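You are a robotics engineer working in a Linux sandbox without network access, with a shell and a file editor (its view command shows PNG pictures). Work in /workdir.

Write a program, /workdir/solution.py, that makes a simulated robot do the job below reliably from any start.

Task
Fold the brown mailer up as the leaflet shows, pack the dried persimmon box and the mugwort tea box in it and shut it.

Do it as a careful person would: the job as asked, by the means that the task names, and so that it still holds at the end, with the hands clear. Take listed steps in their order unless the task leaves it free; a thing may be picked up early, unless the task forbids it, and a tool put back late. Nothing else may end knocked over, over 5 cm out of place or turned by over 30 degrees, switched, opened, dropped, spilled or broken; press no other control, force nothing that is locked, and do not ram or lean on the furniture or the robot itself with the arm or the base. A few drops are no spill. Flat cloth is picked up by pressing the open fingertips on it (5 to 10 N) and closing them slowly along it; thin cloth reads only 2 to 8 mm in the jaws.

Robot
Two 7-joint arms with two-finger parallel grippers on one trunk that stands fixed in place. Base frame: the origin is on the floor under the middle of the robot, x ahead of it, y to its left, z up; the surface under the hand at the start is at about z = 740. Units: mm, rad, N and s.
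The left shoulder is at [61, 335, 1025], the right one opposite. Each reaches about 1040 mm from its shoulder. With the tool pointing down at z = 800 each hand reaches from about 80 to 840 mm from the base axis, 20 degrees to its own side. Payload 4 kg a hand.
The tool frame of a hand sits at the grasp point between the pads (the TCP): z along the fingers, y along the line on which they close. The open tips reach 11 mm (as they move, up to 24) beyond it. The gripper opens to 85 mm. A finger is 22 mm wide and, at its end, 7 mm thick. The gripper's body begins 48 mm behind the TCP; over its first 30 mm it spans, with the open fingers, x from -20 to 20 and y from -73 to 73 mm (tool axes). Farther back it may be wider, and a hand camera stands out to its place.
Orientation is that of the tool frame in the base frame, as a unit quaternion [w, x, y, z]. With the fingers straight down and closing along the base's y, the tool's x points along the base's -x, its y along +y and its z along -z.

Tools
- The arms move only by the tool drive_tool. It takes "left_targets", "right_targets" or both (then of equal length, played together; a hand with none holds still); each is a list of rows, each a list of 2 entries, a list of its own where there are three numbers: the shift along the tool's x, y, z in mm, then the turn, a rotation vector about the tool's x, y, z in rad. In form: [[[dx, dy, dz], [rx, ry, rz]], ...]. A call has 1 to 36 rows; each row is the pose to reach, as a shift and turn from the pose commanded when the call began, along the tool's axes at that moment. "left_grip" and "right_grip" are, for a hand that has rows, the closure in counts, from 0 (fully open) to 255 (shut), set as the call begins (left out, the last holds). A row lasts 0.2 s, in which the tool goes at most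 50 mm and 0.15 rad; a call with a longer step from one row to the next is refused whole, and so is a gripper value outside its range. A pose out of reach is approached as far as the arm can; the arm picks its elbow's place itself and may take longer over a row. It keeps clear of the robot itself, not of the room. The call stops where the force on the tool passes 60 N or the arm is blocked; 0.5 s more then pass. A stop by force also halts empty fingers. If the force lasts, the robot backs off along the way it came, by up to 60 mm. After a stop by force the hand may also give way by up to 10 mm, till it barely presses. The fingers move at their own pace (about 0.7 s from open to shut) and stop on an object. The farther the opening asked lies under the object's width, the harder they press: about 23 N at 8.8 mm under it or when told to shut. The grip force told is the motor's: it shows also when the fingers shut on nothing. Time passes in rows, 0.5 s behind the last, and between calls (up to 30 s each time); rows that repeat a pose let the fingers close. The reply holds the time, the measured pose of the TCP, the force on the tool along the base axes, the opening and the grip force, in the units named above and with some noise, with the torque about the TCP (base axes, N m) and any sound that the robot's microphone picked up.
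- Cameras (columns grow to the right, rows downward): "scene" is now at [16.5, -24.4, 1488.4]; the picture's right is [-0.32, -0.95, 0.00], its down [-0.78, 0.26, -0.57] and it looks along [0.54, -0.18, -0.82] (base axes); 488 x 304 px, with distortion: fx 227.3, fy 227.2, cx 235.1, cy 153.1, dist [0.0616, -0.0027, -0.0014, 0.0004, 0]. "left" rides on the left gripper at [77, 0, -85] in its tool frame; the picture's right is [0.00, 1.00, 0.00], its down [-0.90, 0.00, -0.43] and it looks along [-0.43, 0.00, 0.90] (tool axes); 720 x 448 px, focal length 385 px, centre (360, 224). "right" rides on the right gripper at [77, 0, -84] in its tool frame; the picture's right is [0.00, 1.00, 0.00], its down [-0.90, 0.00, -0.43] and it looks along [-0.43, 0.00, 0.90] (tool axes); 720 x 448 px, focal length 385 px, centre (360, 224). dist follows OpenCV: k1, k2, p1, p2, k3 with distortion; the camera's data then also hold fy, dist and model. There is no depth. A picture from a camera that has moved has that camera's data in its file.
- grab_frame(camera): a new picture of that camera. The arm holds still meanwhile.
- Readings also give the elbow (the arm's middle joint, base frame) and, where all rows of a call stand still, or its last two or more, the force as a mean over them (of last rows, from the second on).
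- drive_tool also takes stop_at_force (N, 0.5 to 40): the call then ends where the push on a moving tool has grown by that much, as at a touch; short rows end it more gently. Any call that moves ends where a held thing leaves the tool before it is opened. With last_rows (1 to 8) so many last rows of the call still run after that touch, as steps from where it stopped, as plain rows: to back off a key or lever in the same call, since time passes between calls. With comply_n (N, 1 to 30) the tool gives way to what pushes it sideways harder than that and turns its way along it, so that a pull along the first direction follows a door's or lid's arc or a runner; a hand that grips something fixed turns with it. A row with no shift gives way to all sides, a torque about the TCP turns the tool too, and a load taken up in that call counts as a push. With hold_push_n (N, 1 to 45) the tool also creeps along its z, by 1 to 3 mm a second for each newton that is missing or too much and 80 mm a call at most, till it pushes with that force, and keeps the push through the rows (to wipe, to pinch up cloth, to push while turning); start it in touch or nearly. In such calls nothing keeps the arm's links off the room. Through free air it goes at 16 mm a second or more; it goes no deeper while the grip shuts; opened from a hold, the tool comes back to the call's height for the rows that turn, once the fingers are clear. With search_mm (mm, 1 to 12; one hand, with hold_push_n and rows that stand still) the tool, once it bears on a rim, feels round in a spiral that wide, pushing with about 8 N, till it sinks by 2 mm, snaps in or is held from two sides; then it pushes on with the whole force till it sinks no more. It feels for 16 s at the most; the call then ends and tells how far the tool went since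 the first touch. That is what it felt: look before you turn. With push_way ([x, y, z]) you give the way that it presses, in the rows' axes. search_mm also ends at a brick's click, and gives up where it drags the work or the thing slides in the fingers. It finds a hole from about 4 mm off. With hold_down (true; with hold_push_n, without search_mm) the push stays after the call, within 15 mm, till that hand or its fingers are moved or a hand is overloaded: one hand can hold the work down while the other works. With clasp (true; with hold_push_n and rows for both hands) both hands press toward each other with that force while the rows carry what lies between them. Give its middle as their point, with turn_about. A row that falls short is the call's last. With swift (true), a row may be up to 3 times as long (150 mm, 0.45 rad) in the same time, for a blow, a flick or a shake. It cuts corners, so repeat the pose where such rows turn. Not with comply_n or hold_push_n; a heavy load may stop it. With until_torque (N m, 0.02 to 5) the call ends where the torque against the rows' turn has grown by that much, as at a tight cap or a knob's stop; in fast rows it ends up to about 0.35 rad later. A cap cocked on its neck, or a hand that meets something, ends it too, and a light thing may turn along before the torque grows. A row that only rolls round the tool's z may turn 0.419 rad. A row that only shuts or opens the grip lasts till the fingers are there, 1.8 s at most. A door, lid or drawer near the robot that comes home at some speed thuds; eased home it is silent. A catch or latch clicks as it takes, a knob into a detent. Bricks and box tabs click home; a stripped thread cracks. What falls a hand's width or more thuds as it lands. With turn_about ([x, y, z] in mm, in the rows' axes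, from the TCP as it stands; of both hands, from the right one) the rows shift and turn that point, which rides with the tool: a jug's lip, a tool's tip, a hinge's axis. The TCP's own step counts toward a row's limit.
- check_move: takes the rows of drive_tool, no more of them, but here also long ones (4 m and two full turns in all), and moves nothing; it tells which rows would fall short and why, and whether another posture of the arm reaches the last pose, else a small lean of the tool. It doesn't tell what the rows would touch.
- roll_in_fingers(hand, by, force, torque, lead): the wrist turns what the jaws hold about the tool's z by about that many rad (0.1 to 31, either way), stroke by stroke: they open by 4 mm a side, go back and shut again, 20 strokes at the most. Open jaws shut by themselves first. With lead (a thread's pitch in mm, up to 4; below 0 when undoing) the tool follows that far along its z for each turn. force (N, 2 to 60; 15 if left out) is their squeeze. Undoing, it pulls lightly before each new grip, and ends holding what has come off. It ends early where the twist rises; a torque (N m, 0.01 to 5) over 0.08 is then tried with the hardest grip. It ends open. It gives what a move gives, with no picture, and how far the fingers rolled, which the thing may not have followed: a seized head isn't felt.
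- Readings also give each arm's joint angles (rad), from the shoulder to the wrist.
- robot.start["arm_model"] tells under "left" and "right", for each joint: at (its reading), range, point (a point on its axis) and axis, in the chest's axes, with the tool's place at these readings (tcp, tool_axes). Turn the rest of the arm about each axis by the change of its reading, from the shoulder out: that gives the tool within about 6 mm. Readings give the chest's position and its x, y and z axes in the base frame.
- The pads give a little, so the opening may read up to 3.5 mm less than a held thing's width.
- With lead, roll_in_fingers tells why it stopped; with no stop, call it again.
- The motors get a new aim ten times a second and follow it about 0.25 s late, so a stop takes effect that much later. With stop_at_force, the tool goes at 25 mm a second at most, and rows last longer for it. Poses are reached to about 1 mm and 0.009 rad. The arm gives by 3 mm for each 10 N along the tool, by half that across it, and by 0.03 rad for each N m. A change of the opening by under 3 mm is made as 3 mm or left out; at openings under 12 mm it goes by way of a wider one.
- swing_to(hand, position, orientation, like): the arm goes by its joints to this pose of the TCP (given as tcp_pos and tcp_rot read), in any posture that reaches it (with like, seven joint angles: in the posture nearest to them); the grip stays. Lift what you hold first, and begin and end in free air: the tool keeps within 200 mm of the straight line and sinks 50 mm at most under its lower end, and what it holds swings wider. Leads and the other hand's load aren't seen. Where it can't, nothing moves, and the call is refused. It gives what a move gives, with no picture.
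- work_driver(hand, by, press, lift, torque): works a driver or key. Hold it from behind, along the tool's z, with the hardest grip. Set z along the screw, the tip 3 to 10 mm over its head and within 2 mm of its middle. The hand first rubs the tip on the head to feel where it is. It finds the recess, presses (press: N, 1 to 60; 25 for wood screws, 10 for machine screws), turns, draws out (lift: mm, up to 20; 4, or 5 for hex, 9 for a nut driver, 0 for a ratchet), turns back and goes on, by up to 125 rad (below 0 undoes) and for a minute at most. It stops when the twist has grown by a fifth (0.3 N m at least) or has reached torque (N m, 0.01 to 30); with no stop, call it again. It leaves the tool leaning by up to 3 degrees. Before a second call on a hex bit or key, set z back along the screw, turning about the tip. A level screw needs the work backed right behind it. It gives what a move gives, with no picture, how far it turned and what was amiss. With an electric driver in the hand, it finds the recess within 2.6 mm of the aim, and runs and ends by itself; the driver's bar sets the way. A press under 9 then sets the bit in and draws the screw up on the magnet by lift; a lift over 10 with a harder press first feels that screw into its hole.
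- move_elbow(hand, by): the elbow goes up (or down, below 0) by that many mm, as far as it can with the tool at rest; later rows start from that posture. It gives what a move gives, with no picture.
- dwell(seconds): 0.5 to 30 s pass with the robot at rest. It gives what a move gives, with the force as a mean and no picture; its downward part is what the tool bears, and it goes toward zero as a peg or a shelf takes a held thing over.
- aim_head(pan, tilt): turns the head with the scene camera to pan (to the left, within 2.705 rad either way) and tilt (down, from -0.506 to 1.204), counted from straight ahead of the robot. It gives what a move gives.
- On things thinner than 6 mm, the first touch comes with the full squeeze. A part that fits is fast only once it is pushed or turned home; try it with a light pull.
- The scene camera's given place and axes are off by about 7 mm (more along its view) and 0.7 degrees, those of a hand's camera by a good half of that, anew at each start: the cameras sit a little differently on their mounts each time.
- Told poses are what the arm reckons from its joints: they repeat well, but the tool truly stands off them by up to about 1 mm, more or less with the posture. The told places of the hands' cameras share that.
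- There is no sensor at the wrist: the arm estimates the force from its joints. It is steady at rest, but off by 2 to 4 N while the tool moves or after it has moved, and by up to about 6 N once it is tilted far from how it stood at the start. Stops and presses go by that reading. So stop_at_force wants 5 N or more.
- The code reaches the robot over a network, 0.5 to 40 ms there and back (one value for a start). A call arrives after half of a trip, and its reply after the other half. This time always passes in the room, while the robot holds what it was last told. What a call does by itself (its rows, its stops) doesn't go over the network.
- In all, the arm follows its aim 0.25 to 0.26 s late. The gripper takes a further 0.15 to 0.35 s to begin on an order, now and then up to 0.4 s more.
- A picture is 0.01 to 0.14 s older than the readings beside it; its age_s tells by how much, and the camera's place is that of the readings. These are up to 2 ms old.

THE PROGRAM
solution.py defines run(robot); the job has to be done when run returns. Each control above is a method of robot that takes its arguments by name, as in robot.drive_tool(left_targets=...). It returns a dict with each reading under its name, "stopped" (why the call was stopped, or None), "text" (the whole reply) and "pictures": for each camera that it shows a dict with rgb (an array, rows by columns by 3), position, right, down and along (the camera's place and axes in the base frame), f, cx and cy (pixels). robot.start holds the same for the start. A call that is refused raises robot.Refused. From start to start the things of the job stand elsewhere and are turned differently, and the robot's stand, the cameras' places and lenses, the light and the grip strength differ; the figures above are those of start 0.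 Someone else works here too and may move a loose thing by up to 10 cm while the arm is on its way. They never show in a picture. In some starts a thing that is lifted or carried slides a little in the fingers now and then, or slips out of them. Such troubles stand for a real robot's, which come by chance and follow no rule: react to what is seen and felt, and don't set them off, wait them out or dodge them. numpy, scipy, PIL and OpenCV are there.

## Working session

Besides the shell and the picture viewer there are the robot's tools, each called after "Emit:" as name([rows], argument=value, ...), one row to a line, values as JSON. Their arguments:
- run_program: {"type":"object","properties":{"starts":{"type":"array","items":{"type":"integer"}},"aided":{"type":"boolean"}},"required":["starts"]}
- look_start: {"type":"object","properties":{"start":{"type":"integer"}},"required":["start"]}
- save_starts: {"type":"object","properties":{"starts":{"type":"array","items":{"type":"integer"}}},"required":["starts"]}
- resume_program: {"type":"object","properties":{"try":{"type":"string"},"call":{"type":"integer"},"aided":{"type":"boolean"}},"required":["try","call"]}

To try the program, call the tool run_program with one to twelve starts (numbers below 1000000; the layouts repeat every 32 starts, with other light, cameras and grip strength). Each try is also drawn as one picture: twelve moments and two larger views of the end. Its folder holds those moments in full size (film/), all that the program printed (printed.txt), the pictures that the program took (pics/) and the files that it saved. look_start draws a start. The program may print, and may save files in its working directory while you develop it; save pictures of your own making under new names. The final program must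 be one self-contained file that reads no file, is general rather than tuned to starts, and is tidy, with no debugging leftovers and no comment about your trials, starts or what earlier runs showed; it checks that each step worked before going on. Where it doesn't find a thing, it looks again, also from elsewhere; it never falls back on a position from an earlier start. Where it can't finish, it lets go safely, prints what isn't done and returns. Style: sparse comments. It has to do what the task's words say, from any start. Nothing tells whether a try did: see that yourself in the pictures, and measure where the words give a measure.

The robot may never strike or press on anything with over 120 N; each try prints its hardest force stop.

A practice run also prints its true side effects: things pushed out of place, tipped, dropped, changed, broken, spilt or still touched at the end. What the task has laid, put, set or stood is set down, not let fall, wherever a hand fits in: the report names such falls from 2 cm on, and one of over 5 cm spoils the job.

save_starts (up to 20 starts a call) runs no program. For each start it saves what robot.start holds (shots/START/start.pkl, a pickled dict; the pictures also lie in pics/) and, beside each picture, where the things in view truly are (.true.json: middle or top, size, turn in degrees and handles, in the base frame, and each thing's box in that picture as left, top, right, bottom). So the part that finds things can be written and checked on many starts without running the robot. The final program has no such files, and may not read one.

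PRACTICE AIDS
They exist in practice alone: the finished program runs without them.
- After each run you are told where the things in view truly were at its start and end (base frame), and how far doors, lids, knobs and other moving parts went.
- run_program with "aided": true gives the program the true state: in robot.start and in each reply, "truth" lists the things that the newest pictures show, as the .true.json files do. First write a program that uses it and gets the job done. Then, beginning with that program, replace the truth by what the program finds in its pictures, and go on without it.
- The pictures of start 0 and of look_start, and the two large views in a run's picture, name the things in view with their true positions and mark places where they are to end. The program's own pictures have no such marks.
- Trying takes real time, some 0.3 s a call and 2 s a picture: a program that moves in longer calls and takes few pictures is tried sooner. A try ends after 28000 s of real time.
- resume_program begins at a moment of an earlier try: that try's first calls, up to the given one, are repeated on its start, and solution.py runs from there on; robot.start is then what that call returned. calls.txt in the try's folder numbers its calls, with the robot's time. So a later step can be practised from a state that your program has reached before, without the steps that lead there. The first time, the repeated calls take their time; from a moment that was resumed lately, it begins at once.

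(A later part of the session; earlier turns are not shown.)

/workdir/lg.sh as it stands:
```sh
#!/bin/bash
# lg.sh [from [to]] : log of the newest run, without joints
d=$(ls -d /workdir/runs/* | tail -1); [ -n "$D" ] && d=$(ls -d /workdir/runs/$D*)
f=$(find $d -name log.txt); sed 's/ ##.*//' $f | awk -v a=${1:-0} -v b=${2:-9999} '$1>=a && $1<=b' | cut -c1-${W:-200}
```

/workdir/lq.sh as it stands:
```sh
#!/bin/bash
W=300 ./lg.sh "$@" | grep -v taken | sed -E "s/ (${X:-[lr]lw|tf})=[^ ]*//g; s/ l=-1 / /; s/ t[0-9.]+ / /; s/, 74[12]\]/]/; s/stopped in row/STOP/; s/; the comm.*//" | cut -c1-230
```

Emit:
run_program(starts=[17,25,3,4,1,12], aided=true)

```text
start 17: the program ran to its end; ended at 683 s after 299 calls; force stops 0; side effects: none; picture: runs/054_start17/film.png
truly, at the start (base frame, mm): brown mailer middle [544.0, -140.0, 741.0], turned -115.0 degrees; dried persimmon box middle [680.0, 195.0, 750.0], turned -90.0 degrees; brown mailer inside top [548.0, -141.0, 743.0], turned -115.0 degrees; mugwort tea box middle [680.0, -475.0, 749.0], turned -90.0 degrees; brown mailer left front ear middle [514.0, 8.0, 741.0], turned to -0.0 degrees (shut 90.0, open 0.0); brown mailer left inner wall middle [628.0, 41.0, 741.0], turned to 0.0 degrees (shut 90.0, open 0.0); brown mailer left wall top middle [613.0, 10.0, 741.0], turned to 0.0 degrees (shut 90.0, open 0.0); brown mailer left outer wall middle [599.0, -22.0, 741.0], turned to -0.0 degrees (shut 90.0, open 0.0); brown mailer right lid wing middle [661.0, -316.0, 741.0], turned to 0.0 degrees (shut 90.0, open 0.0); brown mailer right back ear middle [574.0, -287.0, 741.0], turned to 0.0 degrees (shut 90.0, open 0.0); brown mailer right inner wall middle [460.0, -321.0, 741.0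], turned to 0.0 degrees (shut 90.0, open 0.0); brown mailer right wall top middle [475.0, -289.0, 741.0], turned to 0.0 degrees (shut 90.0, open 0.0); brown mailer front wall middle [462.0, -102.0, 741.0], turned to 0.0 degrees (shut 90.0, open 0.0); brown mailer right outer wall middle [489.0, -258.0, 741.0], turned to -0.0 degrees (shut 90.0, open 0.0); brown mailer left back ear middle [676.0, -67.0, 741.0], turned to 0.0 degrees (shut 90.0, open 0.0); brown mailer lid middle [707.0, -215.0, 741.0], turned to -0.0 degrees (shut 90.0, open 0.0)
truly, at the end (base frame, mm): brown mailer left wall top middle [519.0, 44.0, 804.0], turned to 91.7 degrees (shut 90.0, open 0.0); brown mailer right wall top middle [527.0, -146.0, 804.0], turned to 92.2 degrees (shut 90.0, open 0.0); brown mailer left outer wall middle [519.0, 47.0, 773.0], turned to 89.6 degrees (shut 90.0, open 0.0); brown mailer right outer wall middle [527.0, -150.0, 773.0], turned to 89.6 degrees (shut 90.0, open 0.0); brown mailer left lid wing middle [519.0, 34.0, 782.0], turned to 94.3 degrees (shut 90.0, open 0.0); brown mailer right lid wing middle [526.0, -136.0, 782.0], turned to 95.0 degrees (shut 90.0, open 0.0); brown mailer left inner wall middle [519.0, 40.0, 773.0], turned to 87.6 degrees (shut 90.0, open 0.0); brown mailer right inner wall middle [527.0, -143.0, 773.0], turned to 87.2 degrees (shut 90.0, open 0.0); brown mailer lid middle [524.0, -51.0, 805.0], turned to 88.6 degrees (shut 90.0, open 0.0); brown mailer tuck flap middle [467.0, -54.0, 777.0], turned to 91.0 degrees (shut 90.0, open 0.0); brown mailer front wall middle [464.0, -54.0, 773.0], turned to 89.3 degrees (shut 90.0, open 0.0); brown mailer back wall middle [581.0, -49.0, 773.0], turned to 90.9 degrees (shut 90.0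, open 0.0)
truly, parts that move: brown mailer left front ear turns from 90 (shut) to 0 (open) degrees: -0 at the start, -0.1 to 152.7 on the way, 89.5 at the end; brown mailer left inner wall turns from 90 (shut) to 0 (open) degrees: 0 at the start, 0 to 108.8 on the way, 87.6 at the end; brown mailer left wall top turns from 90 (shut) to 0 (open) degrees: 0 at the start, -0.1 to 99 on the way, 91.7 at the end; brown mailer left outer wall turns from 90 (shut) to 0 (open) degrees: -0 at the start, -0.1 to 90.4 on the way, 89.6 at the end; brown mailer right lid wing turns from 90 (shut) to 0 (open) degrees: 0 at the start, -28.8 to 165.1 on the way, 95 at the end; brown mailer right back ear turns from 90 (shut) to 0 (open) degrees: 0 at the start, -3.6 to 156.2 on the way, 89.5 at the end; brown mailer right inner wall turns from 90 (shut) to 0 (open) degrees: 0 at the start, 0 to 108.1 on the way, 87.2 at the end; brown mailer right wall top turns from 90 (shut) to 0 (open) degrees: 0 at the start, -0.1 to 98.9 on the way, 92.2 at the end
213 pack the dried persimmon box NOT DONE
The mailer is folded up, packed and shut.

start 25: the program ran to its end; ended at 725 s after 314 calls; force stops 0; side effects: none; picture: runs/054_start25/film.png
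truly, at the start (base frame, mm): brown mailer middle [602.0, 36.0, 741.0], turned -115.0 degrees; dried persimmon box middle [680.0, 395.0, 750.0], turned -90.0 degrees; brown mailer inside top [605.0, 34.0, 743.0], turned -115.0 degrees; mugwort tea box middle [677.0, -261.0, 749.0], turned -94.0 degrees; brown mailer right inner wall middle [517.0, -144.0, 741.0], turned to 0.0 degrees (shut 90.0, open 0.0); brown mailer right wall top middle [532.0, -113.0, 741.0], turned to 0.0 degrees (shut 90.0, open 0.0); brown mailer right outer wall middle [546.0, -82.0, 741.0], turned to -0.0 degrees (shut 90.0, open 0.0); brown mailer right back ear middle [631.0, -112.0, 741.0], turned to 0.0 degrees (shut 90.0, open 0.0); brown mailer right front ear middle [469.0, -36.0, 741.0], turned to -0.0 degrees (shut 90.0, open 0.0); brown mailer left front ear middle [573.0, 184.0, 741.0], turned to -0.0 degrees (shut 90.0, open 0.0); brown mailer right lid wing middle [718.0, -141.0, 741.0], turned to 0.0 degrees (shut 90.0, open 0.0); brown mailer front wall middle [520.0, 74.0, 741.0], turned to 0.0 degrees (shut 90.0, open 0.0); brown mailer back wall middle [684.0, -3.0, 741.0], turned to -0.0 degrees (shut 90.0, open 0.0); brown mailer left wall top middle [672.0, 185.0, 741.0], turned to 0.0 degrees (shut 90.0, open 0.0); brown mailer left outer wall middle [657.0, 153.0, 741.0], turned to -0.0 degrees (shut 90.0, open 0.0); brown mailer left inner wall middle [687.0, 216.0, 741.0], turned to 0.0 degrees (shut 90.0, open 0.0)
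truly, at the end (base frame, mm): brown mailer left wall top middle [520.0, 135.0, 804.0], turned to 91.1 degrees (shut 90.0, open 0.0); brown mailer right wall top middle [524.0, -55.0, 804.0], turned to 90.7 degrees (shut 90.0, open 0.0); brown mailer left outer wall middle [520.0, 139.0, 773.0], turned to 89.6 degrees (shut 90.0, open 0.0); brown mailer left lid wing middle [520.0, 125.0, 782.0], turned to 94.8 degrees (shut 90.0, open 0.0); brown mailer right outer wall middle [524.0, -58.0, 773.0], turned to 89.6 degrees (shut 90.0, open 0.0); brown mailer right lid wing middle [524.0, -45.0, 782.0], turned to 94.2 degrees (shut 90.0, open 0.0); brown mailer left inner wall middle [520.0, 132.0, 773.0], turned to 88.3 degrees (shut 90.0, open 0.0); brown mailer right inner wall middle [524.0, -51.0, 773.0], turned to 88.6 degrees (shut 90.0, open 0.0); brown mailer lid middle [523.0, 40.0, 805.0], turned to 88.6 degrees (shut 90.0, open 0.0); brown mailer tuck flap middle [466.0, 39.0, 777.0], turned to 91.0 degrees (shut 90.0, open 0.0); brown mailer front wall middle [463.0, 39.0, 773.0], turned to 89.3 degrees (shut 90.0, open 0.0); brown mailer back wall middle [581.0, 42.0, 773.0], turned to 91.0 degrees (shut 90.0, open 0.0)
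truly, parts that move: brown mailer right inner wall turns from 90 (shut) to 0 (open) degrees: 0 at the start, 0 to 109.6 on the way, 88.6 at the end; brown mailer right wall top turns from 90 (shut) to 0 (open) degrees: 0 at the start, -0.1 to 98.9 on the way, 90.7 at the end; brown mailer right outer wall turns from 90 (shut) to 0 (open) degrees: -0 at the start, -0.1 to 90.4 on the way, 89.6 at the end; brown mailer right back ear turns from 90 (shut) to 0 (open) degrees: 0 at the start, -4.6 to 155.5 on the way, 89.5 at the end; brown mailer right front ear turns from 90 (shut) to 0 (open) degrees: -0 at the start, -0 to 156.7 on the way, 89.5 at the end; brown mailer left front ear turns from 90 (shut) to 0 (open) degrees: -0 at the start, -0 to 157.1 on the way, 89.5 at the end; brown mailer right lid wing turns from 90 (shut) to 0 (open) degrees: 0 at the start, -29.1 to 165.4 on the way, 94.2 at the end; brown mailer front wall turns from 90 (shut) to 0 (open) degrees: 0 at the start, 0 to 131.1 on the way, 89.3 at the end
202 pack the dried persimmon box FAILED a pose is out of reach
213 pack the dried persimmon box NOT DONE
The mailer is folded up, packed and shut.

start 3: the program ran to its end; ended at 692 s after 298 calls; force stops 0; side effects: none; picture: runs/054_start3/film.png
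truly, at the start (base frame, mm): brown mailer middle [618.0, -201.0, 741.0], turned -72.0 degrees; dried persimmon box middle [730.0, 195.0, 750.0], turned -90.0 degrees; brown mailer inside top [622.0, -200.0, 743.0], turned -72.0 degrees; mugwort tea box middle [730.0, -475.0, 749.0], turned -90.0 degrees; brown mailer right front ear middle [571.0, -344.0, 741.0], turned to -0.0 degrees (shut 90.0, open 0.0); brown mailer front wall middle [532.0, -229.0, 741.0], turned to 0.0 degrees (shut 90.0, open 0.0); brown mailer left inner wall middle [556.0, -12.0, 741.0], turned to 0.0 degrees (shut 90.0, open 0.0); brown mailer right outer wall middle [658.0, -325.0, 741.0], turned to -0.0 degrees (shut 90.0, open 0.0); brown mailer right wall top middle [669.0, -358.0, 741.0], turned to 0.0 degrees (shut 90.0, open 0.0); brown mailer left wall top middle [567.0, -44.0, 741.0], turned to 0.0 degrees (shut 90.0, open 0.0); brown mailer right inner wall middle [680.0, -391.0, 741.0], turned to 0.0 degrees (shut 90.0, open 0.0); brown mailer left outer wall middle [578.0, -78.0, 741.0], turned to -0.0 degrees (shut 90.0, open 0.0); brown mailer left back ear middle [665.0, -58.0, 741.0], turned to 0.0 degrees (shut 90.0, open 0.0); brown mailer left front ear middle [496.0, -114.0, 741.0], turned to -0.0 degrees (shut 90.0, open 0.0); brown mailer right back ear middle [740.0, -289.0, 741.0], turned to 0.0 degrees (shut 90.0, open 0.0); brown mailer left lid wing middle [755.0, -40.0, 741.0], turned to 0.0 degrees (shut 90.0, open 0.0)
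truly, at the end (base frame, mm): brown mailer right wall top middle [575.0, -148.0, 804.0], turned to 91.7 degrees (shut 90.0, open 0.0); brown mailer left wall top middle [570.0, 42.0, 804.0], turned to 92.1 degrees (shut 90.0, open 0.0); brown mailer right lid wing middle [572.0, -138.0, 787.0], turned to 95.8 degrees (shut 90.0, open 0.0); brown mailer left lid wing middle [569.0, 32.0, 787.0], turned to 95.6 degrees (shut 90.0, open 0.0); brown mailer right outer wall middle [575.0, -151.0, 773.0], turned to 89.6 degrees (shut 90.0, open 0.0); brown mailer left outer wall middle [570.0, 46.0, 773.0], turned to 89.6 degrees (shut 90.0, open 0.0); brown mailer lid middle [573.0, -53.0, 810.0], turned to 83.9 degrees (shut 90.0, open 0.0); brown mailer tuck flap middle [516.0, -54.0, 787.0], turned to 95.1 degrees (shut 90.0, open 0.0); brown mailer front wall middle [513.0, -54.0, 773.0], turned to 89.4 degrees (shut 90.0, open 0.0); brown mailer back wall middle [631.0, -51.0, 773.0], turned to 90.8 degrees (shut 90.0, open 0.0)
truly, parts that move: brown mailer right front ear turns from 90 (shut) to 0 (open) degrees: -0 at the start, -0 to 156.5 on the way, 89.5 at the end; brown mailer front wall turns from 90 (shut) to 0 (open) degrees: 0 at the start, 0 to 131.7 on the way, 89.4 at the end; brown mailer left inner wall turns from 90 (shut) to 0 (open) degrees: 0 at the start, 0 to 110 on the way, 87.3 at the end; brown mailer right outer wall turns from 90 (shut) to 0 (open) degrees: -0 at the start, -0 to 90.4 on the way, 89.6 at the end; brown mailer right wall top turns from 90 (shut) to 0 (open) degrees: 0 at the start, 0 to 98.9 on the way, 91.7 at the end; brown mailer left wall top turns from 90 (shut) to 0 (open) degrees: 0 at the start, -0.2 to 98.9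 on the way, 92.1 at the end; brown mailer right inner wall turns from 90 (shut) to 0 (open) degrees: 0 at the start, 0 to 109.6 on the way, 87.6 at the end; brown mailer left outer wall turns from 90 (shut) to 0 (open) degrees: -0 at the start, -0.1 to 90.5 on the way, 89.6 at the end
207 pack the dried persimmon box NOT DONE
The mailer is folded up, packed and shut.

start 4: the program ran to its end; ended at 686 s after 293 calls; force stops 0; side effects: none; picture: runs/054_start4/film.png
truly, at the start (base frame, mm): brown mailer middle [569.0, -169.0, 741.0], turned -45.0 degrees; dried persimmon box middle [643.0, 215.0, 750.0], turned -99.0 degrees; brown mailer inside top [572.0, -166.0, 743.0], turned -45.0 degrees; mugwort tea box middle [680.0, -475.0, 749.0], turned -90.0 degrees; brown mailer left inner wall middle [428.0, -28.0, 741.0], turned to 0.0 degrees (shut 90.0, open 0.0); brown mailer left wall top middle [452.0, -52.0, 741.0], turned to 0.0 degrees (shut 90.0, open 0.0); brown mailer left outer wall middle [477.0, -77.0, 741.0], turned to -0.0 degrees (shut 90.0, open 0.0); brown mailer left back ear middle [546.0, -20.0, 741.0], turned to 0.0 degrees (shut 90.0, open 0.0); brown mailer left front ear middle [420.0, -146.0, 741.0], turned to -0.0 degrees (shut 90.0, open 0.0); brown mailer front wall middle [505.0, -233.0, 741.0], turned to 0.0 degrees (shut 90.0, open 0.0); brown mailer right front ear middle [592.0, -317.0, 741.0], turned to -0.0 degrees (shut 90.0, open 0.0); brown mailer left lid wing middle [618.0, 37.0, 741.0], turned to 0.0 degrees (shut 90.0, open 0.0); brown mailer right outer wall middle [661.0, -260.0, 741.0], turned to -0.0 degrees (shut 90.0, open 0.0); brown mailer back wall middle [633.0, -104.0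, 741.0], turned to -0.0 degrees (shut 90.0, open 0.0); brown mailer right wall top middle [686.0, -285.0, 741.0], turned to 0.0 degrees (shut 90.0, open 0.0); brown mailer right inner wall middle [710.0, -309.0, 741.0], turned to 0.0 degrees (shut 90.0, open 0.0)
truly, at the end (base frame, mm): brown mailer right wall top middle [525.0, -134.0, 804.0], turned to 92.3 degrees (shut 90.0, open 0.0); brown mailer left wall top middle [515.0, 56.0, 804.0], turned to 91.2 degrees (shut 90.0, open 0.0); brown mailer right outer wall middle [525.0, -137.0, 773.0], turned to 89.6 degrees (shut 90.0, open 0.0); brown mailer left outer wall middle [514.0, 60.0, 773.0], turned to 89.6 degrees (shut 90.0, open 0.0); brown mailer right lid wing middle [525.0, -124.0, 780.0], turned to 93.8 degrees (shut 90.0, open 0.0); brown mailer left lid wing middle [515.0, 46.0, 781.0], turned to 94.8 degrees (shut 90.0, open 0.0); brown mailer right inner wall middle [525.0, -130.0, 773.0], turned to 87.0 degrees (shut 90.0, open 0.0); brown mailer left inner wall middle [515.0, 52.0, 773.0], turned to 88.1 degrees (shut 90.0, open 0.0); brown mailer lid middle [520.0, -39.0, 804.0], turned to 89.7 degrees (shut 90.0, open 0.0); brown mailer tuck flap middle [464.0, -42.0, 775.0], turned to 89.9 degrees (shut 90.0, open 0.0); brown mailer front wall middle [461.0, -42.0, 773.0], turned to 89.3 degrees (shut 90.0, open 0.0); brown mailer back wall middle [578.0, -36.0, 773.0], turned to 91.0 degrees (shut 90.0, open 0.0)
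truly, parts that move: brown mailer left inner wall turns from 90 (shut) to 0 (open) degrees: 0 at the start, 0 to 109.8 on the way, 88.1 at the end; brown mailer left wall top turns from 90 (shut) to 0 (open) degrees: 0 at the start, -0.1 to 96.1 on the way, 91.2 at the end; brown mailer left outer wall turns from 90 (shut) to 0 (open) degrees: -0 at the start, -0.1 to 90.5 on the way, 89.6 at the end; brown mailer left back ear turns from 90 (shut) to 0 (open) degrees: 0 at the start, -0.4 to 157.6 on the way, 89.5 at the end; brown mailer left front ear turns from 90 (shut) to 0 (open) degrees: -0 at the start, -0.1 to 153.1 on the way, 89.5 at the end; brown mailer front wall turns from 90 (shut) to 0 (open) degrees: 0 at the start, 0 to 132.9 on the way, 89.3 at the end; brown mailer right front ear turns from 90 (shut) to 0 (open) degrees: -0 at the start, -0 to 157.1 on the way, 89.5 at the end; brown mailer left lid wing turns from 90 (shut) to 0 (open) degrees: 0 at the start, 0 to 168.3 on the way, 94.8 at the end
207 pack the dried persimmon box NOT DONE
The mailer is folded up, packed and shut.

start 1: the program ran to its end; ended at 728 s after 302 calls; force stops 0; side effects: none; picture: runs/054_start1/film.png
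truly, at the start (base frame, mm): brown mailer middle [608.0, 72.0, 741.0], turned -121.0 degrees; dried persimmon box middle [676.0, 381.0, 750.0], turned -89.0 degrees; brown mailer inside top [611.0, 70.0, 743.0], turned -121.0 degrees; mugwort tea box middle [678.0, -265.0, 749.0], turned -93.0 degrees; brown mailer right inner wall middle [505.0, -98.0, 741.0], turned to 0.0 degrees (shut 90.0, open 0.0); brown mailer right wall top middle [522.0, -69.0, 741.0], turned to 0.0 degrees (shut 90.0, open 0.0); brown mailer left front ear middle [595.0, 222.0, 741.0], turned to -0.0 degrees (shut 90.0, open 0.0); brown mailer right outer wall middle [541.0, -39.0, 741.0], turned to -0.0 degrees (shut 90.0, open 0.0); brown mailer right front ear middle [469.0, 15.0, 741.0], turned to -0.0 degrees (shut 90.0, open 0.0); brown mailer front wall middle [531.0, 119.0, 741.0], turned to 0.0 degrees (shut 90.0, open 0.0); brown mailer right back ear middle [621.0, -78.0, 741.0], turned to 0.0 degrees (shut 90.0, open 0.0); brown mailer left outer wall middle [675.0, 183.0, 741.0], turned to -0.0 degrees (shut 90.0, open 0.0); brown mailer left wall top middle [693.0, 213.0, 741.0], turned to 0.0 degrees (shut 90.0, open 0.0); brown mailer left inner wall middle [711.0, 242.0, 741.0], turned to 0.0 degrees (shut 90.0, open 0.0); brown mailer right lid wing middle [705.0, -116.0, 741.0], turned to 0.0 degrees (shut 90.0, open 0.0); brown mailer back wall middle [685.0, 25.0, 741.0], turned to -0.0 degrees (shut 90.0, open 0.0)
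truly, at the end (base frame, mm): brown mailer right wall top middle [532.0, -52.0, 804.0], turned to 90.7 degrees (shut 90.0, open 0.0); brown mailer left wall top middle [519.0, 138.0, 804.0], turned to 93.1 degrees (shut 90.0, open 0.0); brown mailer right outer wall middle [532.0, -56.0, 773.0], turned to 89.6 degrees (shut 90.0, open 0.0); brown mailer right lid wing middle [531.0, -42.0, 782.0], turned to 95.0 degrees (shut 90.0, open 0.0); brown mailer left outer wall middle [519.0, 141.0, 773.0], turned to 89.6 degrees (shut 90.0, open 0.0); brown mailer left lid wing middle [519.0, 128.0, 782.0], turned to 94.0 degrees (shut 90.0, open 0.0); brown mailer right inner wall middle [531.0, -48.0, 773.0], turned to 88.7 degrees (shut 90.0, open 0.0); brown mailer left inner wall middle [519.0, 134.0, 773.0], turned to 86.3 degrees (shut 90.0, open 0.0); brown mailer lid middle [526.0, 43.0, 805.0], turned to 88.4 degrees (shut 90.0, open 0.0); brown mailer tuck flap middle [469.0, 39.0, 778.0], turned to 91.2 degrees (shut 90.0, open 0.0); brown mailer front wall middle [466.0, 39.0, 773.0], turned to 89.3 degrees (shut 90.0, open 0.0); brown mailer back wall middle [584.0, 47.0, 773.0], turned to 90.9 degrees (shut 90.0, open 0.0)
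truly, parts that move: brown mailer right inner wall turns from 90 (shut) to 0 (open) degrees: 0 at the start, 0 to 110 on the way, 88.7 at the end; brown mailer right wall top turns from 90 (shut) to 0 (open) degrees: 0 at the start, -0.8 to 99.1 on the way, 90.7 at the end; brown mailer left front ear turns from 90 (shut) to 0 (open) degrees: -0 at the start, -0 to 154.4 on the way, 89.5 at the end; brown mailer right outer wall turns from 90 (shut) to 0 (open) degrees: -0 at the start, -0.1 to 90.4 on the way, 89.6 at the end; brown mailer right front ear turns from 90 (shut) to 0 (open) degrees: -0 at the start, -0 to 156 on the way, 89.5 at the end; brown mailer front wall turns from 90 (shut) to 0 (open) degrees: 0 at the start, 0 to 131.2 on the way, 89.3 at the end; brown mailer right back ear turns from 90 (shut) to 0 (open) degrees: 0 at the start, -2.7 to 156.8 on the way, 89.5 at the end; brown mailer left outer wall turns from 90 (shut) to 0 (open) degrees: -0 at the start, -0.1 to 90.4 on the way, 89.6 at the end
194 pack the dried persimmon box FAILED a pose is out of reach
205 pack the dried persimmon box NOT DONE
The mailer is folded up, packed and shut.

start 12: the program ran to its end; ended at 688 s after 297 calls; force stops 0; side effects: none; picture: runs/054_start12/film.png
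truly, at the start (base frame, mm): brown mailer middle [559.0, -45.0, 741.0], turned -124.0 degrees; dried persimmon box middle [678.0, 280.0, 750.0], turned -89.0 degrees; brown mailer inside top [563.0, -47.0, 743.0], turned -124.0 degrees; mugwort tea box middle [679.0, -375.0, 749.0], turned -91.0 degrees; brown mailer left front ear middle [552.0, 105.0, 741.0], turned to -0.0 degrees (shut 90.0, open 0.0); brown mailer left outer wall middle [631.0, 63.0, 741.0], turned to -0.0 degrees (shut 90.0, open 0.0); brown mailer left wall top middle [651.0, 92.0, 741.0], turned to 0.0 degrees (shut 90.0, open 0.0); brown mailer front wall middle [484.0, 5.0, 741.0], turned to 0.0 degrees (shut 90.0, open 0.0); brown mailer left inner wall middle [670.0, 121.0, 741.0], turned to 0.0 degrees (shut 90.0, open 0.0); brown mailer right wall top middle [468.0, -182.0, 741.0], turned to -0.0 degrees (shut 90.0, open 0.0); brown mailer right inner wall middle [449.0, -211.0, 741.0], turned to 0.0 degrees (shut 90.0, open 0.0); brown mailer right outer wall middle [487.0, -153.0, 741.0], turned to -0.0 degrees (shut 90.0, open 0.0); brown mailer right back ear middle [567.0, -195.0, 741.0], turned to 0.0 degrees (shut 90.0, open 0.0); brown mailer right front ear middle [418.0, -97.0, 741.0], turned to -0.0 degrees (shut 90.0, open 0.0); brown mailer left back ear middle [701.0, 6.0, 741.0], turned to 0.0 degrees (shut 90.0, open 0.0); brown mailer right lid wing middle [648.0, -237.0, 741.0], turned to 0.0 degrees (shut 90.0, open 0.0)
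truly, at the end (base frame, mm): brown mailer right wall top middle [524.0, -102.0, 804.0], turned to 91.7 degrees (shut 90.0, open 0.0); brown mailer left wall top middle [519.0, 88.0, 804.0], turned to 91.0 degrees (shut 90.0, open 0.0); brown mailer right outer wall middle [524.0, -105.0, 773.0], turned to 89.6 degrees (shut 90.0, open 0.0); brown mailer left outer wall middle [519.0, 92.0, 773.0], turned to 89.6 degrees (shut 90.0, open 0.0); brown mailer right lid wing middle [523.0, -92.0, 781.0], turned to 95.0 degrees (shut 90.0, open 0.0); brown mailer left lid wing middle [519.0, 78.0, 781.0], turned to 95.3 degrees (shut 90.0, open 0.0); brown mailer right inner wall middle [524.0, -98.0, 773.0], turned to 87.6 degrees (shut 90.0, open 0.0); brown mailer left inner wall middle [519.0, 85.0, 773.0], turned to 88.3 degrees (shut 90.0, open 0.0); brown mailer lid middle [522.0, -7.0, 805.0], turned to 88.9 degrees (shut 90.0, open 0.0); brown mailer tuck flap middle [465.0, -8.0, 777.0], turned to 90.7 degrees (shut 90.0, open 0.0); brown mailer front wall middle [462.0, -8.0, 773.0], turned to 89.3 degrees (shut 90.0, open 0.0); brown mailer back wall middle [580.0, -5.0, 773.0], turned to 90.9 degrees (shut 90.0, open 0.0)
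truly, parts that move: brown mailer left front ear turns from 90 (shut) to 0 (open) degrees: -0 at the start, -0 to 153.2 on the way, 89.5 at the end; brown mailer left outer wall turns from 90 (shut) to 0 (open) degrees: -0 at the start, -0.1 to 91.1 on the way, 89.6 at the end; brown mailer left wall top turns from 90 (shut) to 0 (open) degrees: 0 at the start, 0 to 98 on the way, 91 at the end; brown mailer front wall turns from 90 (shut) to 0 (open) degrees: 0 at the start, 0 to 129.8 on the way, 89.3 at the end; brown mailer left inner wall turns from 90 (shut) to 0 (open) degrees: 0 at the start, 0 to 109.7 on the way, 88.3 at the end; brown mailer right wall top turns from 90 (shut) to 0 (open) degrees: -0 at the start, -0.1 to 98.9 on the way, 91.7 at the end; brown mailer right inner wall turns from 90 (shut) to 0 (open) degrees: 0 at the start, 0 to 109.4 on the way, 87.6 at the end; brown mailer right outer wall turns from 90 (shut) to 0 (open) degrees: -0 at the start, -0.1 to 90.4 on the way, 89.6 at the end
The mailer is folded up, packed and shut.
```

```bash
cd /workdir; for s in 17 25 3 4 1 12; do echo == $s; grep '>>' runs/054_start$s/log.txt | grep -v 'STEP' | awk '$1>170' | cut -c1-150; done
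```

```text
== 17
173 >> track True err[2.0, 0.4, -0.1] Rt=50 Ri=19 Ro=51
191 >> track True err[1.2, 0.3, 0.3] ba=89 fr=88 Rt=93 Ri=87 Ro=91
199 >> track True err[0.9, 0.1, 0.1] 
201 >> spot dried p [680.7, 195.0, 0.1] True true [680.0, 195.0, 750.0] -90.0 tilt 0
203 >> spot dried p [680.2, 194.7, 180.1] True true [680.0, 195.0, 750.0] -90.0 tilt 0
213 >> track True err[1.1, 0.3, 0.1] 
213 >> spot dried p [525.8, -153.9, 65.7] False true [518.0, -45.0, 753.0] -87.0 tilt 0
213 >> NOT DONE
224 >> track True err[1.2, 1.3, 0.0] 
224 >> spot dried p [518.1, -40.9, 3.6] True true [518.0, -45.0, 753.0] -86.0 tilt 0
230 >> track True err[2.1, 1.1, -0.1] 
232 >> spot mugwort [680.7, -474.3, 0.1] True true [680.0, -475.0, 749.0] -90.0 tilt 0
234 >> spot mugwort [680.6, -473.8, 0.1] True true [680.0, -475.0, 749.0] -90.0 tilt 0
244 >> track True err[1.9, 1.0, 0.1] 
244 >> spot mugwort [521.6, -52.2, 2.5] True true [521.0, -64.0, 772.0] -87.0 tilt 0
254 >> track True err[1.5, 0.9, 0.4] ba=91 tu=82
264 >> track True err[1.2, 1.5, 0.4] Rw=96
272 >> track True err[1.3, 0.2, 0.0] 
282 >> track True err[1.2, 0.0, -0.0] Lw=95
299 >> track True err[0.5, -0.4, 0.3] li=89 tu=91
== 25
175 >> track True err[1.0, -1.4, -0.0] Rt=50 Ri=19 Ro=52
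193 >> track True err[1.1, 0.8, -0.2] ba=88 fr=88 Rt=93 Ri=87 Ro=91
201 >> track True err[0.2, -0.3, 0.1] 
202 >> FAILED a pose is out of reach
213 >> track True err[-0.0, -0.3, -0.0] 
213 >> spot dried p [428.6, 4.6, 183.3] False true [680.0, 395.0, 750.0] -90.0 tilt 0
213 >> NOT DONE
218 >> track True err[-0.1, -0.6, -0.0] 
220 >> spot dried p [679.4, 394.8, 0.0] True true [680.0, 395.0, 750.0] -90.0 tilt 0
222 >> spot dried p [704.5, 410.0, 5.6] True true [718.0, 418.0, 750.0] -81.0 tilt 0
224 >> spot dried p [741.0, 432.6, 11.8] True true [742.0, 433.0, 750.0] -79.0 tilt 0
226 >> spot dried p [742.0, 432.5, 11.4] True true [742.0, 433.0, 750.0] -79.0 tilt 0
236 >> track True err[0.3, 0.1, 0.1] 
236 >> spot dried p [518.1, 48.3, 2.0] True true [519.0, 49.0, 753.0] -88.0 tilt 0
244 >> track True err[0.3, -0.3, -0.2] 
246 >> spot mugwort [675.8, -260.8, 176.3] True true [677.0, -261.0, 749.0] -94.0 tilt 0
248 >> spot mugwort [675.5, -260.6, 176.3] True true [677.0, -261.0, 749.0] -94.0 tilt 0
258 >> track True err[0.5, -0.4, 0.2] 
258 >> spot mugwort [520.3, 40.1, 1.2] True true [521.0, 29.0, 772.0] -88.0 tilt 0
268 >> track True err[-0.0, -0.0, 0.4] ba=91 tu=83
278 >> track True err[-0.4, 0.4, 0.0] Rw=96
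286 >> track True err[0.1, -0.5, 0.2] 
296 >> track True err[-0.1, -0.5, 0.0] Lw=95
314 >> track True err[0.1, -0.8, 0.2] li=89 tu=91
== 3
185 >> track True err[1.4, 0.6, -0.1] ba=88 fr=88 Rt=93 Ri=87 Ro=91
193 >> track True err[0.8, 0.3, 0.0] 
195 >> spot dried p [730.3, 195.5, 0.4] True true [730.0, 195.0, 750.0] -90.0 tilt 0
197 >> spot dried p [730.2, 195.2, 180.0] True true [730.0, 195.0, 750.0] -90.0 tilt 0
207 >> track True err[0.7, 0.3, 0.0] 
207 >> spot dried p [563.3, -150.4, 65.1] False true [570.0, -44.0, 753.0] -88.0 tilt 0
207 >> NOT DONE
218 >> track True err[0.4, 0.1, 0.0] 
218 >> spot dried p [569.4, -41.4, 2.1] True true [569.0, -44.0, 753.0] -88.0 tilt 0
224 >> track True err[0.4, -0.2, -0.4] 
226 >> spot mugwort [729.9, -473.7, 179.8] True true [730.0, -475.0, 749.0] -90.0 tilt 0
228 >> spot mugwort [674.9, -490.0, 3.5] True true [673.0, -492.0, 749.0] -87.0 tilt 0
230 >> spot mugwort [641.8, -500.2, 3.1] True true [642.0, -502.0, 749.0] -87.0 tilt 0
232 >> spot mugwort [641.7, -500.2, 2.7] True true [642.0, -502.0, 749.0] -87.0 tilt 0
242 >> track True err[0.8, -0.1, -0.4] 
242 >> spot mugwort [572.8, -54.1, 1.1] True true [573.0, -66.0, 772.0] -88.0 tilt 0
252 >> track True err[-0.0, -0.2, -0.2] ba=91 tu=83
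262 >> track True err[0.0, 0.6, 0.1] Rw=96
270 >> track True err[1.0, 0.1, -0.0] 
280 >> track True err[0.4, 0.1, 0.1] Lw=95
298 >> track True err[-0.0, -0.0, -0.1] li=89 tu=91
== 4
185 >> track True err[2.1, 0.5, 0.4] ba=91 fr=88 Rt=93 Ri=87 Ro=91
193 >> track True err[2.2, 0.1, 0.5] 
195 >> spot dried p [643.8, 214.1, 170.7] True true [643.0, 215.0, 750.0] -99.0 tilt 0
197 >> spot dried p [643.0, 214.0, 171.0] True true [643.0, 215.0, 750.0] -99.0 tilt 0
207 >> track True err[2.0, 0.1, 0.6] 
207 >> spot dried p [518.2, -137.6, 64.4] True true [516.0, -27.0, 753.0] -84.0 tilt 0
207 >> NOT DONE
218 >> track True err[2.1, -0.6, -0.3] 
218 >> spot dried p [516.7, -25.3, 5.8] True true [515.0, -26.0, 753.0] -84.0 tilt 0
224 >> track True err[2.5, -0.4, -0.5] 
226 >> spot mugwort [681.3, -474.4, 0.0] True true [680.0, -475.0, 749.0] -90.0 tilt 0
228 >> spot mugwort [680.6, -474.3, 0.0] True true [680.0, -475.0, 749.0] -90.0 tilt 0
238 >> track True err[2.2, -0.3, -0.7] 
238 >> spot mugwort [519.0, -40.6, 3.5] True true [518.0, -50.0, 772.0] -86.0 tilt 0
248 >> track True err[1.5, -0.2, 0.3] ba=92 tu=82
258 >> track True err[1.5, 0.2, 0.1] Rw=96
266 >> track True err[1.8, -0.6, 0.1] 
276 >> track True err[1.8, -0.1, 0.0] Lw=96
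293 >> track True err[1.5, -0.1, 0.0] li=84 tu=91
== 1
185 >> track True err[0.8, 1.5, 0.2] ba=89 fr=88 Rt=93 Ri=87 Ro=91
193 >> track True err[0.9, 1.8, 0.5] 
194 >> FAILED a pose is out of reach
205 >> track True err[0.8, 1.5, -0.2] 
205 >> spot dried p None False 
205 >> NOT DONE
210 >> track True err[0.5, 1.1, 0.3] 
212 >> spot dried p [675.6, 381.4, 1.5] True true [676.0, 381.0, 750.0] -89.0 tilt 0
214 >> spot dried p [675.5, 381.3, 1.6] True true [676.0, 381.0, 750.0] -89.0 tilt 0
224 >> track True err[0.9, 1.0, -0.1] 
224 >> spot dried p [520.1, 50.0, 4.1] True true [520.0, 49.0, 753.0] -86.0 tilt 0
232 >> track True err[0.9, 1.2, -0.2] 
234 >> spot mugwort [678.0, -263.7, 177.5] True true [678.0, -265.0, 749.0] -93.0 tilt 0
236 >> spot mugwort [677.9, -264.0, 177.4] True true [678.0, -265.0, 749.0] -93.0 tilt 0
246 >> track True err[1.4, 1.3, -0.1] 
246 >> spot mugwort [523.9, 42.9, 3.6] True true [524.0, 31.0, 772.0] -86.0 tilt 0
256 >> track True err[0.8, 1.4, 0.3] ba=91 tu=83
266 >> track True err[0.6, 1.1, 0.1] Rw=96
274 >> track True err[0.6, 1.1, 0.1] 
284 >> track True err[0.5, 0.9, 0.2] Lw=96
302 >> track True err[0.2, 0.4, 0.1] li=89 tu=91
== 12
176 >> track True err[0.9, -1.4, -0.1] Rt=51 Ri=19 Ro=52
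194 >> track True err[-0.3, -1.1, -0.2] ba=89 fr=88 Rt=93 Ri=87 Ro=91
202 >> track True err[-0.2, -1.3, -0.1] 
204 >> spot dried p [677.3, 278.0, 0.9] True true [678.0, 280.0, 750.0] -89.0 tilt 0
206 >> spot dried p [677.3, 277.5, 1.0] True true [678.0, 280.0, 750.0] -89.0 tilt 0
216 >> track True err[-0.2, -1.5, -0.1] 
216 >> spot dried p [515.4, 4.3, 3.6] True true [516.0, 7.0, 753.0] -86.0 tilt 0
224 >> track True err[0.8, -0.8, -0.2] 
226 >> spot mugwort [677.5, -376.0, 179.5] True true [679.0, -375.0, 749.0] -91.0 tilt 0
228 >> spot mugwort [731.2, -398.6, 178.9] True true [733.0, -398.0, 749.0] -91.0 tilt 0
230 >> spot mugwort [735.3, -400.8, 179.7] True true [736.0, -400.0, 749.0] -90.0 tilt 0
232 >> spot mugwort [735.4, -400.5, 179.6] True true [736.0, -400.0, 749.0] -90.0 tilt 0
242 >> track True err[0.8, -0.4, -0.3] 
242 >> spot mugwort [518.4, -5.4, 3.2] True true [519.0, -16.0, 772.0] -86.0 tilt 0
252 >> track True err[-0.7, -1.5, 0.3] ba=91 tu=82
262 >> track True err[0.0, -0.6, 0.1] Rw=95
270 >> track True err[-0.6, -1.6, -0.2] 
280 >> track True err[-0.5, -1.0, 0.2] Lw=96
297 >> track True err[-0.7, -0.6, 0.2] li=89 tu=91
```

View /workdir/runs/054_start3/film.png

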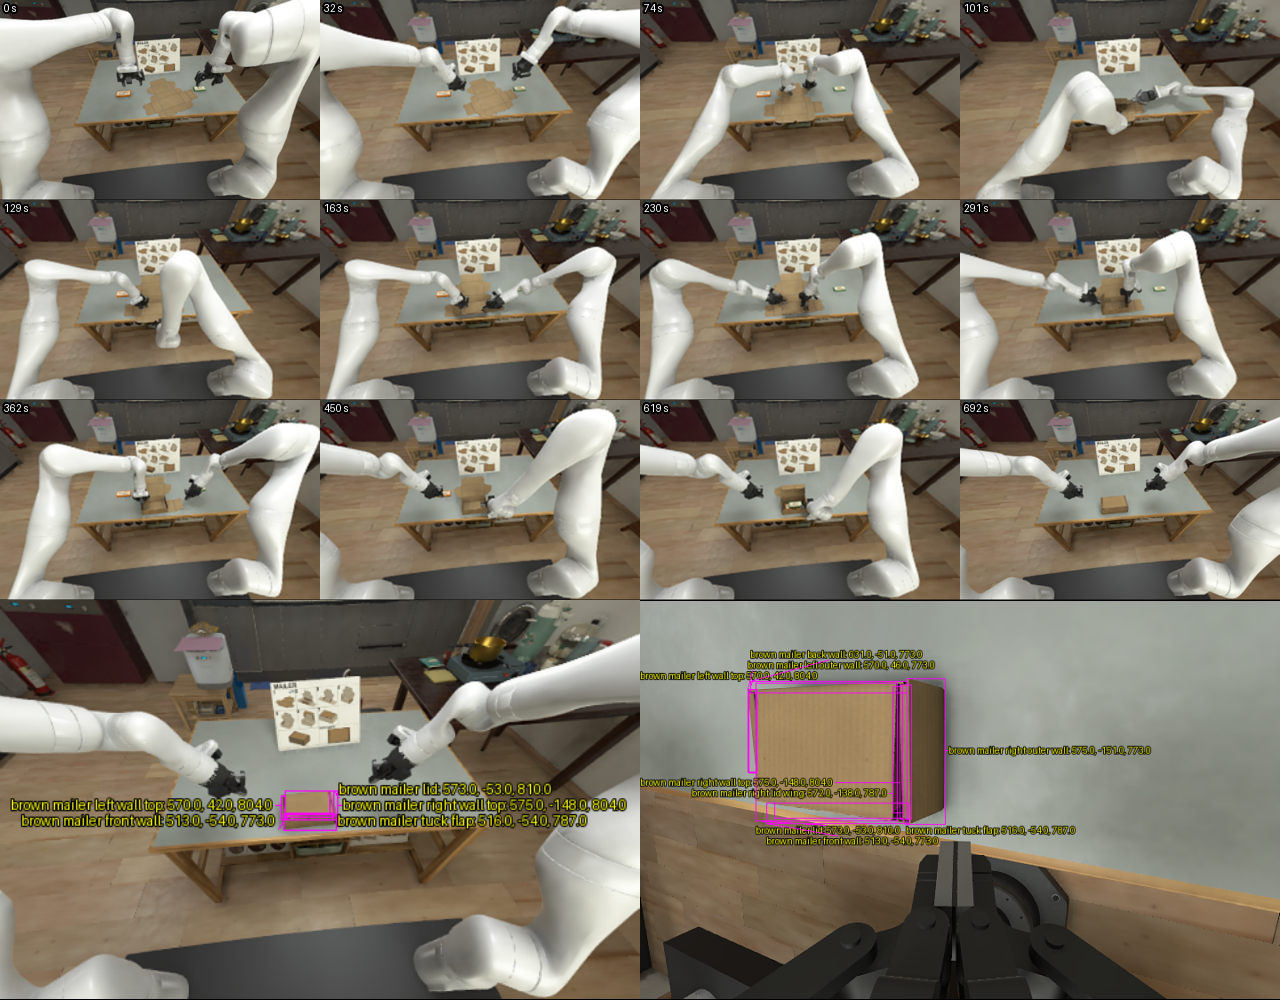

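```bash
cd /workdir && X='[lr][fb]e|bw|fw|[lr]ow|[lr]wt|[lr]iw'; export X; D=054_start3 ./lq.sh 281 300; D=054_start4 ./lq.sh 285 300; grep -E '^(19[0-9]|20[0-5]) ' runs/054_start1/log.txt | grep -v view | sed -E 's/ (bw|[lr][fb]e|fw|[lr]ow|[lr]wt|[lr]iw)=[^ ]*//g' | cut -c1-420
```

```text
281 shut_lid:1053 L[49.9 22.0 225.9] F[-1 -2 -2] o61/0 llw=97 l=-7 rlw=97 tf=80 M[568, -53] 2 0 
282 shut_lid:1054 L[58.6 22.4 195.6] F[0 -1 0] o60/0 llw=97 l=-7 rlw=97 tf=80 M[568, -53] 2 0 
283 shut_lid:1055 L[59.9 22.4 162.2] F[-1 -1 2] o61/1 llw=96 l=-6 rlw=96 tf=119 M[568, -53] 2 0 
284 shut_lid:1056 L[42.4 22.5 160.9] F[1 1 1] o32/2 llw=96 rlw=96 tf=122 M[568, -54] 2 0 
285 shut_lid:1057 L[7.7 21.1 144.7] F[2 -1 1] o32/3 llw=96 l=22 rlw=96 tf=119 M[567, -54] 2 0 STOP 5 (left hand): the held thing left the tool
286 shut_lid:1057 L[7.8 21.1 144.6] F[1 -1 4] o32/3 R[-26.9 -95.8 51.6] F[-3 0 -1] o10/39 llw=96 l=22 rlw=96 tf=120 M[567, -53] 2 0 
287 shut_lid:1059 R[-27.5 -95.7 52.5] F[-3 0 0] o32/0 llw=96 l=22 rlw=96 tf=120 M[567, -53] 2 0 
288 shut_lid:1060 R[-65.4 -198.6 141.5] F[-2 0 -1] o32/0 llw=96 l=22 rlw=96 tf=120 M[567, -53] 2 0 
289 shut_lid:1061 R[-15.1 -199.4 149.8] F[0 -3 0] o0/32 llw=96 l=22 rlw=96 tf=121 M[567, -53] 2 0 
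290 shut_lid:1062 L[-27.5 21.7 82.0] F[-2 -4 2] o37/3 llw=96 l=70 rlw=96 tf=116 M[572, -53] 2 0 
291 shut_lid:1063 R[-20.1 -51.3 100.7] F[0 -2 0] o0/32 llw=96 l=70 rlw=96 tf=116 M[573, -53] 2 0 
292 shut_lid:1064 L[-52.8 22.1 137.6] F[1 -1 -2] o48/0 llw=96 l=69 rlw=96 tf=104 M[573, -53] 1 0 
293 shut_lid:1065 R[-25.6 -51.9 67.0] F[-3 -1 12] o0/30 l=91 rlw=96 tf=88 M[572, -53] 1 0 
294 shut_lid:1066 L[-53.0 22.1 137.4] F[1 -1 -2] o48/0 R[-25.3 -51.9 67.0] F[-3 -1 12] o0/30 l=92 rlw=96 tf=88 M[572, -53] 1 0 
295 lift_off:686 R[-26.2 -52.0 110.6] F[0 -1 0] o0/32 llw=96 l=84 rlw=96 tf=95 M[572, -53] 1 0 
296 shut_lid:1068 L[-30.6 206.3 197.8] F[-1 -2 -2] o48/0 R[-30.4 -204.7 195.7] F[-1 -1 0] o0/32 llw=96 rlw=96 M[572, -53] 1 0 
297 look:630 L[-29.8 205.3 195.3] F[-2 -2 -1] o0/26 llw=96 rlw=96 M[572, -53] 1 0 
298 >> track True err[-0.0, -0.0, -0.1] li=89 tu=91
285 shut_lid:1062 L[-28.2 21.1 82.8] F[0 -1 4] o38/4 llw=95 l=68 rlw=94 tf=114 M[518, -39] 4 0 
286 shut_lid:1063 R[-19.8 -51.3 101.2] F[-1 -2 4] o0/17 llw=95 l=69 rlw=94 tf=114 M[519, -39] 4 0 
287 shut_lid:1064 L[-52.9 22.0 137.8] F[0 0 0] o48/0 llw=95 l=69 rlw=94 tf=104 M[520, -39] 3 0 
288 shut_lid:1065 R[-25.7 -52.4 66.7] F[-4 -4 16] o0/11 l=91 rlw=94 tf=88 M[520, -39] 3 0 
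289 shut_lid:1066 L[-53.0 22.0 137.7] F[0 0 0] o48/0 R[-25.3 -52.3 66.7] F[-3 -4 15] o0/11 l=91 rlw=94 tf=88 M[520, -39] 3 0 
290 lift_off:686 R[-26.1 -52.5 110.5] F[-3 -2 2] o0/17 llw=95 l=90 rlw=94 tf=90 M[520, -39] 3 0 
291 shut_lid:1068 L[-30.6 206.1 197.4] F[1 -1 0] o48/0 R[-29.8 -205.3 195.0] F[-2 0 1] o0/17 llw=95 rlw=94 M[520, -39] 3 0 
292 look:630 L[-29.8 204.9 195.1] F[1 -1 0] o0/17 llw=95 rlw=94 M[520, -39] 3 0 
293 >> track True err[1.5, -0.1, 0.0] li=84 tu=91
190 hold_wall:755 t454.5 R[-26.4 -95.5 53.2] F[-1 0 0] o32/0 l=-7 rlw=2 M[519, 36, 741] 4 0  ## [0.763, 0.337, 1.133, 2.117, 2.133, -0.991, -2.306][0.599, 0.737, -0.358, 2.224, 2.04, 0.803, 0.457]
191 hold_wall:756 t455.8 R[-25.8 -95.3 52.5] F[0 -1 0] o10/36 l=-7 rlw=2 M[519, 37, 742] 4 0  ## [0.763, 0.337, 1.133, 2.117, 2.133, -0.991, -2.306][0.593, 0.737, -0.361, 2.225, 2.051, 0.803, 0.447]
192 look:630 t456.5 L[-30.4 205.3 195.0] F[2 0 0] o0/27 l=-7 rlw=2 M[519, 37, 742] 4 0  ## [0.768, 0.332, 1.136, 2.124, 2.135, -0.984, -2.311][0.593, 0.737, -0.361, 2.225, 2.051, 0.803, 0.447]
193 look:631 tNone l=-7 rlw=2 M[519, 37, 742] 4 0 taken ## NoneNone
193 >> track True err[0.9, 1.8, 0.5] 
194 approach:957 t460.7 L[84.4 269.8 189.8] F[0 0 0] o76/0 l=-7 rlw=2 M[518, 37, 742] 4 0 left hand out of reach, approached as far as the arm can: row 7 (row 7: joint 7 at its end (1 is at the shoulder); short by 8.0 mm and 0.052 rad) ## [0.616, 1.244, 1.902, 1.576, 1.693, -1.972, -3.058][0.593, 0.737, -0.361, 2.227, 2.053, 0.803, 0.445]
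194 >> FAILED a pose is out of reach
195 clear:607 t462.6 L[79.7 277.4 228.9] F[1 0 0] o76/0 l=-7 rlw=2 M[518, 38, 742] 4 0  ## [0.586, 1.208, 1.974, 1.52, 1.712, -2.056, -3.063][0.593, 0.737, -0.361, 2.227, 2.053, 0.803, 0.445]
196 clear:611 t463.6 L[79.6 277.4 228.9] F[1 0 0] o76/0 l=-7 rlw=2 M[518, 38, 742] 4 0  ## [0.586, 1.208, 1.974, 1.52, 1.712, -2.056, -3.063][0.593, 0.737, -0.361, 2.227, 2.053, 0.803, 0.445]
197 clear:612 t476.6 L[84.1 325.0 239.5] F[1 0 0] o76/0 l=-7 rlw=2 M[518, 38, 742] 4 0  ## [-0.075, 0.541, 0.007, 1.295, -0.007, 1.302, -1.489][0.593, 0.737, -0.361, 2.227, 2.053, 0.803, 0.447]
198 release:701 t478.1 R[-26.3 -96.6 53.1] F[-1 0 0] o32/0 l=-7 rlw=2 M[518, 38, 741] 4 0  ## [-0.075, 0.541, 0.007, 1.295, -0.007, 1.304, -1.489][0.593, 0.737, -0.361, 2.227, 2.053, 0.803, 0.447]
199 release:702 t480.4 R[-65.0 -140.9 140.8] F[-1 1 -1] o32/0 l=-7 rlw=2 M[518, 38, 741] 4 0  ## [-0.075, 0.541, 0.007, 1.295, -0.007, 1.302, -1.489][0.11, 0.6, -0.731, 1.702, 0.599, 1.033, 1.888]
200 release:703 t485.6 R[-29.5 -205.7 195.1] F[0 0 -1] o0/29 l=-7 rlw=2 M[518, 38, 741] 4 0  ## [-0.075, 0.541, 0.007, 1.295, -0.007, 1.304, -1.489][-0.239, 0.332, -0.375, 1.941, -0.487, 0.656, 0.269]
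201 clear:607 t487.4 R[-40.3 -221.3 230.4] F[0 -1 -1] o0/29 l=-7 rlw=2 M[518, 38, 741] 4 0  ## [-0.075, 0.541, 0.007, 1.295, -0.007, 1.304, -1.489][-0.286, 0.253, -0.363, 1.908, -0.482, 0.782, 0.272]
202 clear:611 t488.4 R[-40.2 -240.5 230.3] F[-2 0 -1] o0/28 l=-7 rlw=2 M[518, 38, 741] 4 0  ## [-0.075, 0.541, 0.007, 1.295, -0.007, 1.304, -1.489][-0.33, 0.257, -0.353, 1.904, -0.492, 0.808, 0.326]
203 clear:612 t494.7 R[36.4 -332.9 230.0] F[1 0 0] o0/29 rlw=2 M[518, 38, 741] 4 0  ## [-0.075, 0.541, 0.007, 1.295, -0.007, 1.304, -1.489][0.11, 0.543, 0.063, 1.29, -0.031, 1.309, -1.616]
204 look:630 t498.0 R[-30.1 -205.3 194.7] F[-1 -1 0] o0/29 l=-7 rlw=2 M[518, 38, 741] 4 0  ## [-0.075, 0.541, 0.007, 1.295, -0.007, 1.304, -1.489][-0.389, 0.365, -0.574, 1.937, -0.367, 0.625, 0.161]
205 look:631 tNone l=-7 rlw=2 M[518, 38, 741] 4 0 taken ## NoneNone
205 >> track True err[0.8, 1.5, -0.2] 
205 >> spot dried p None False 
205 >> NOT DONE
205 >> STEP 12 pack the dried persimmon box
```

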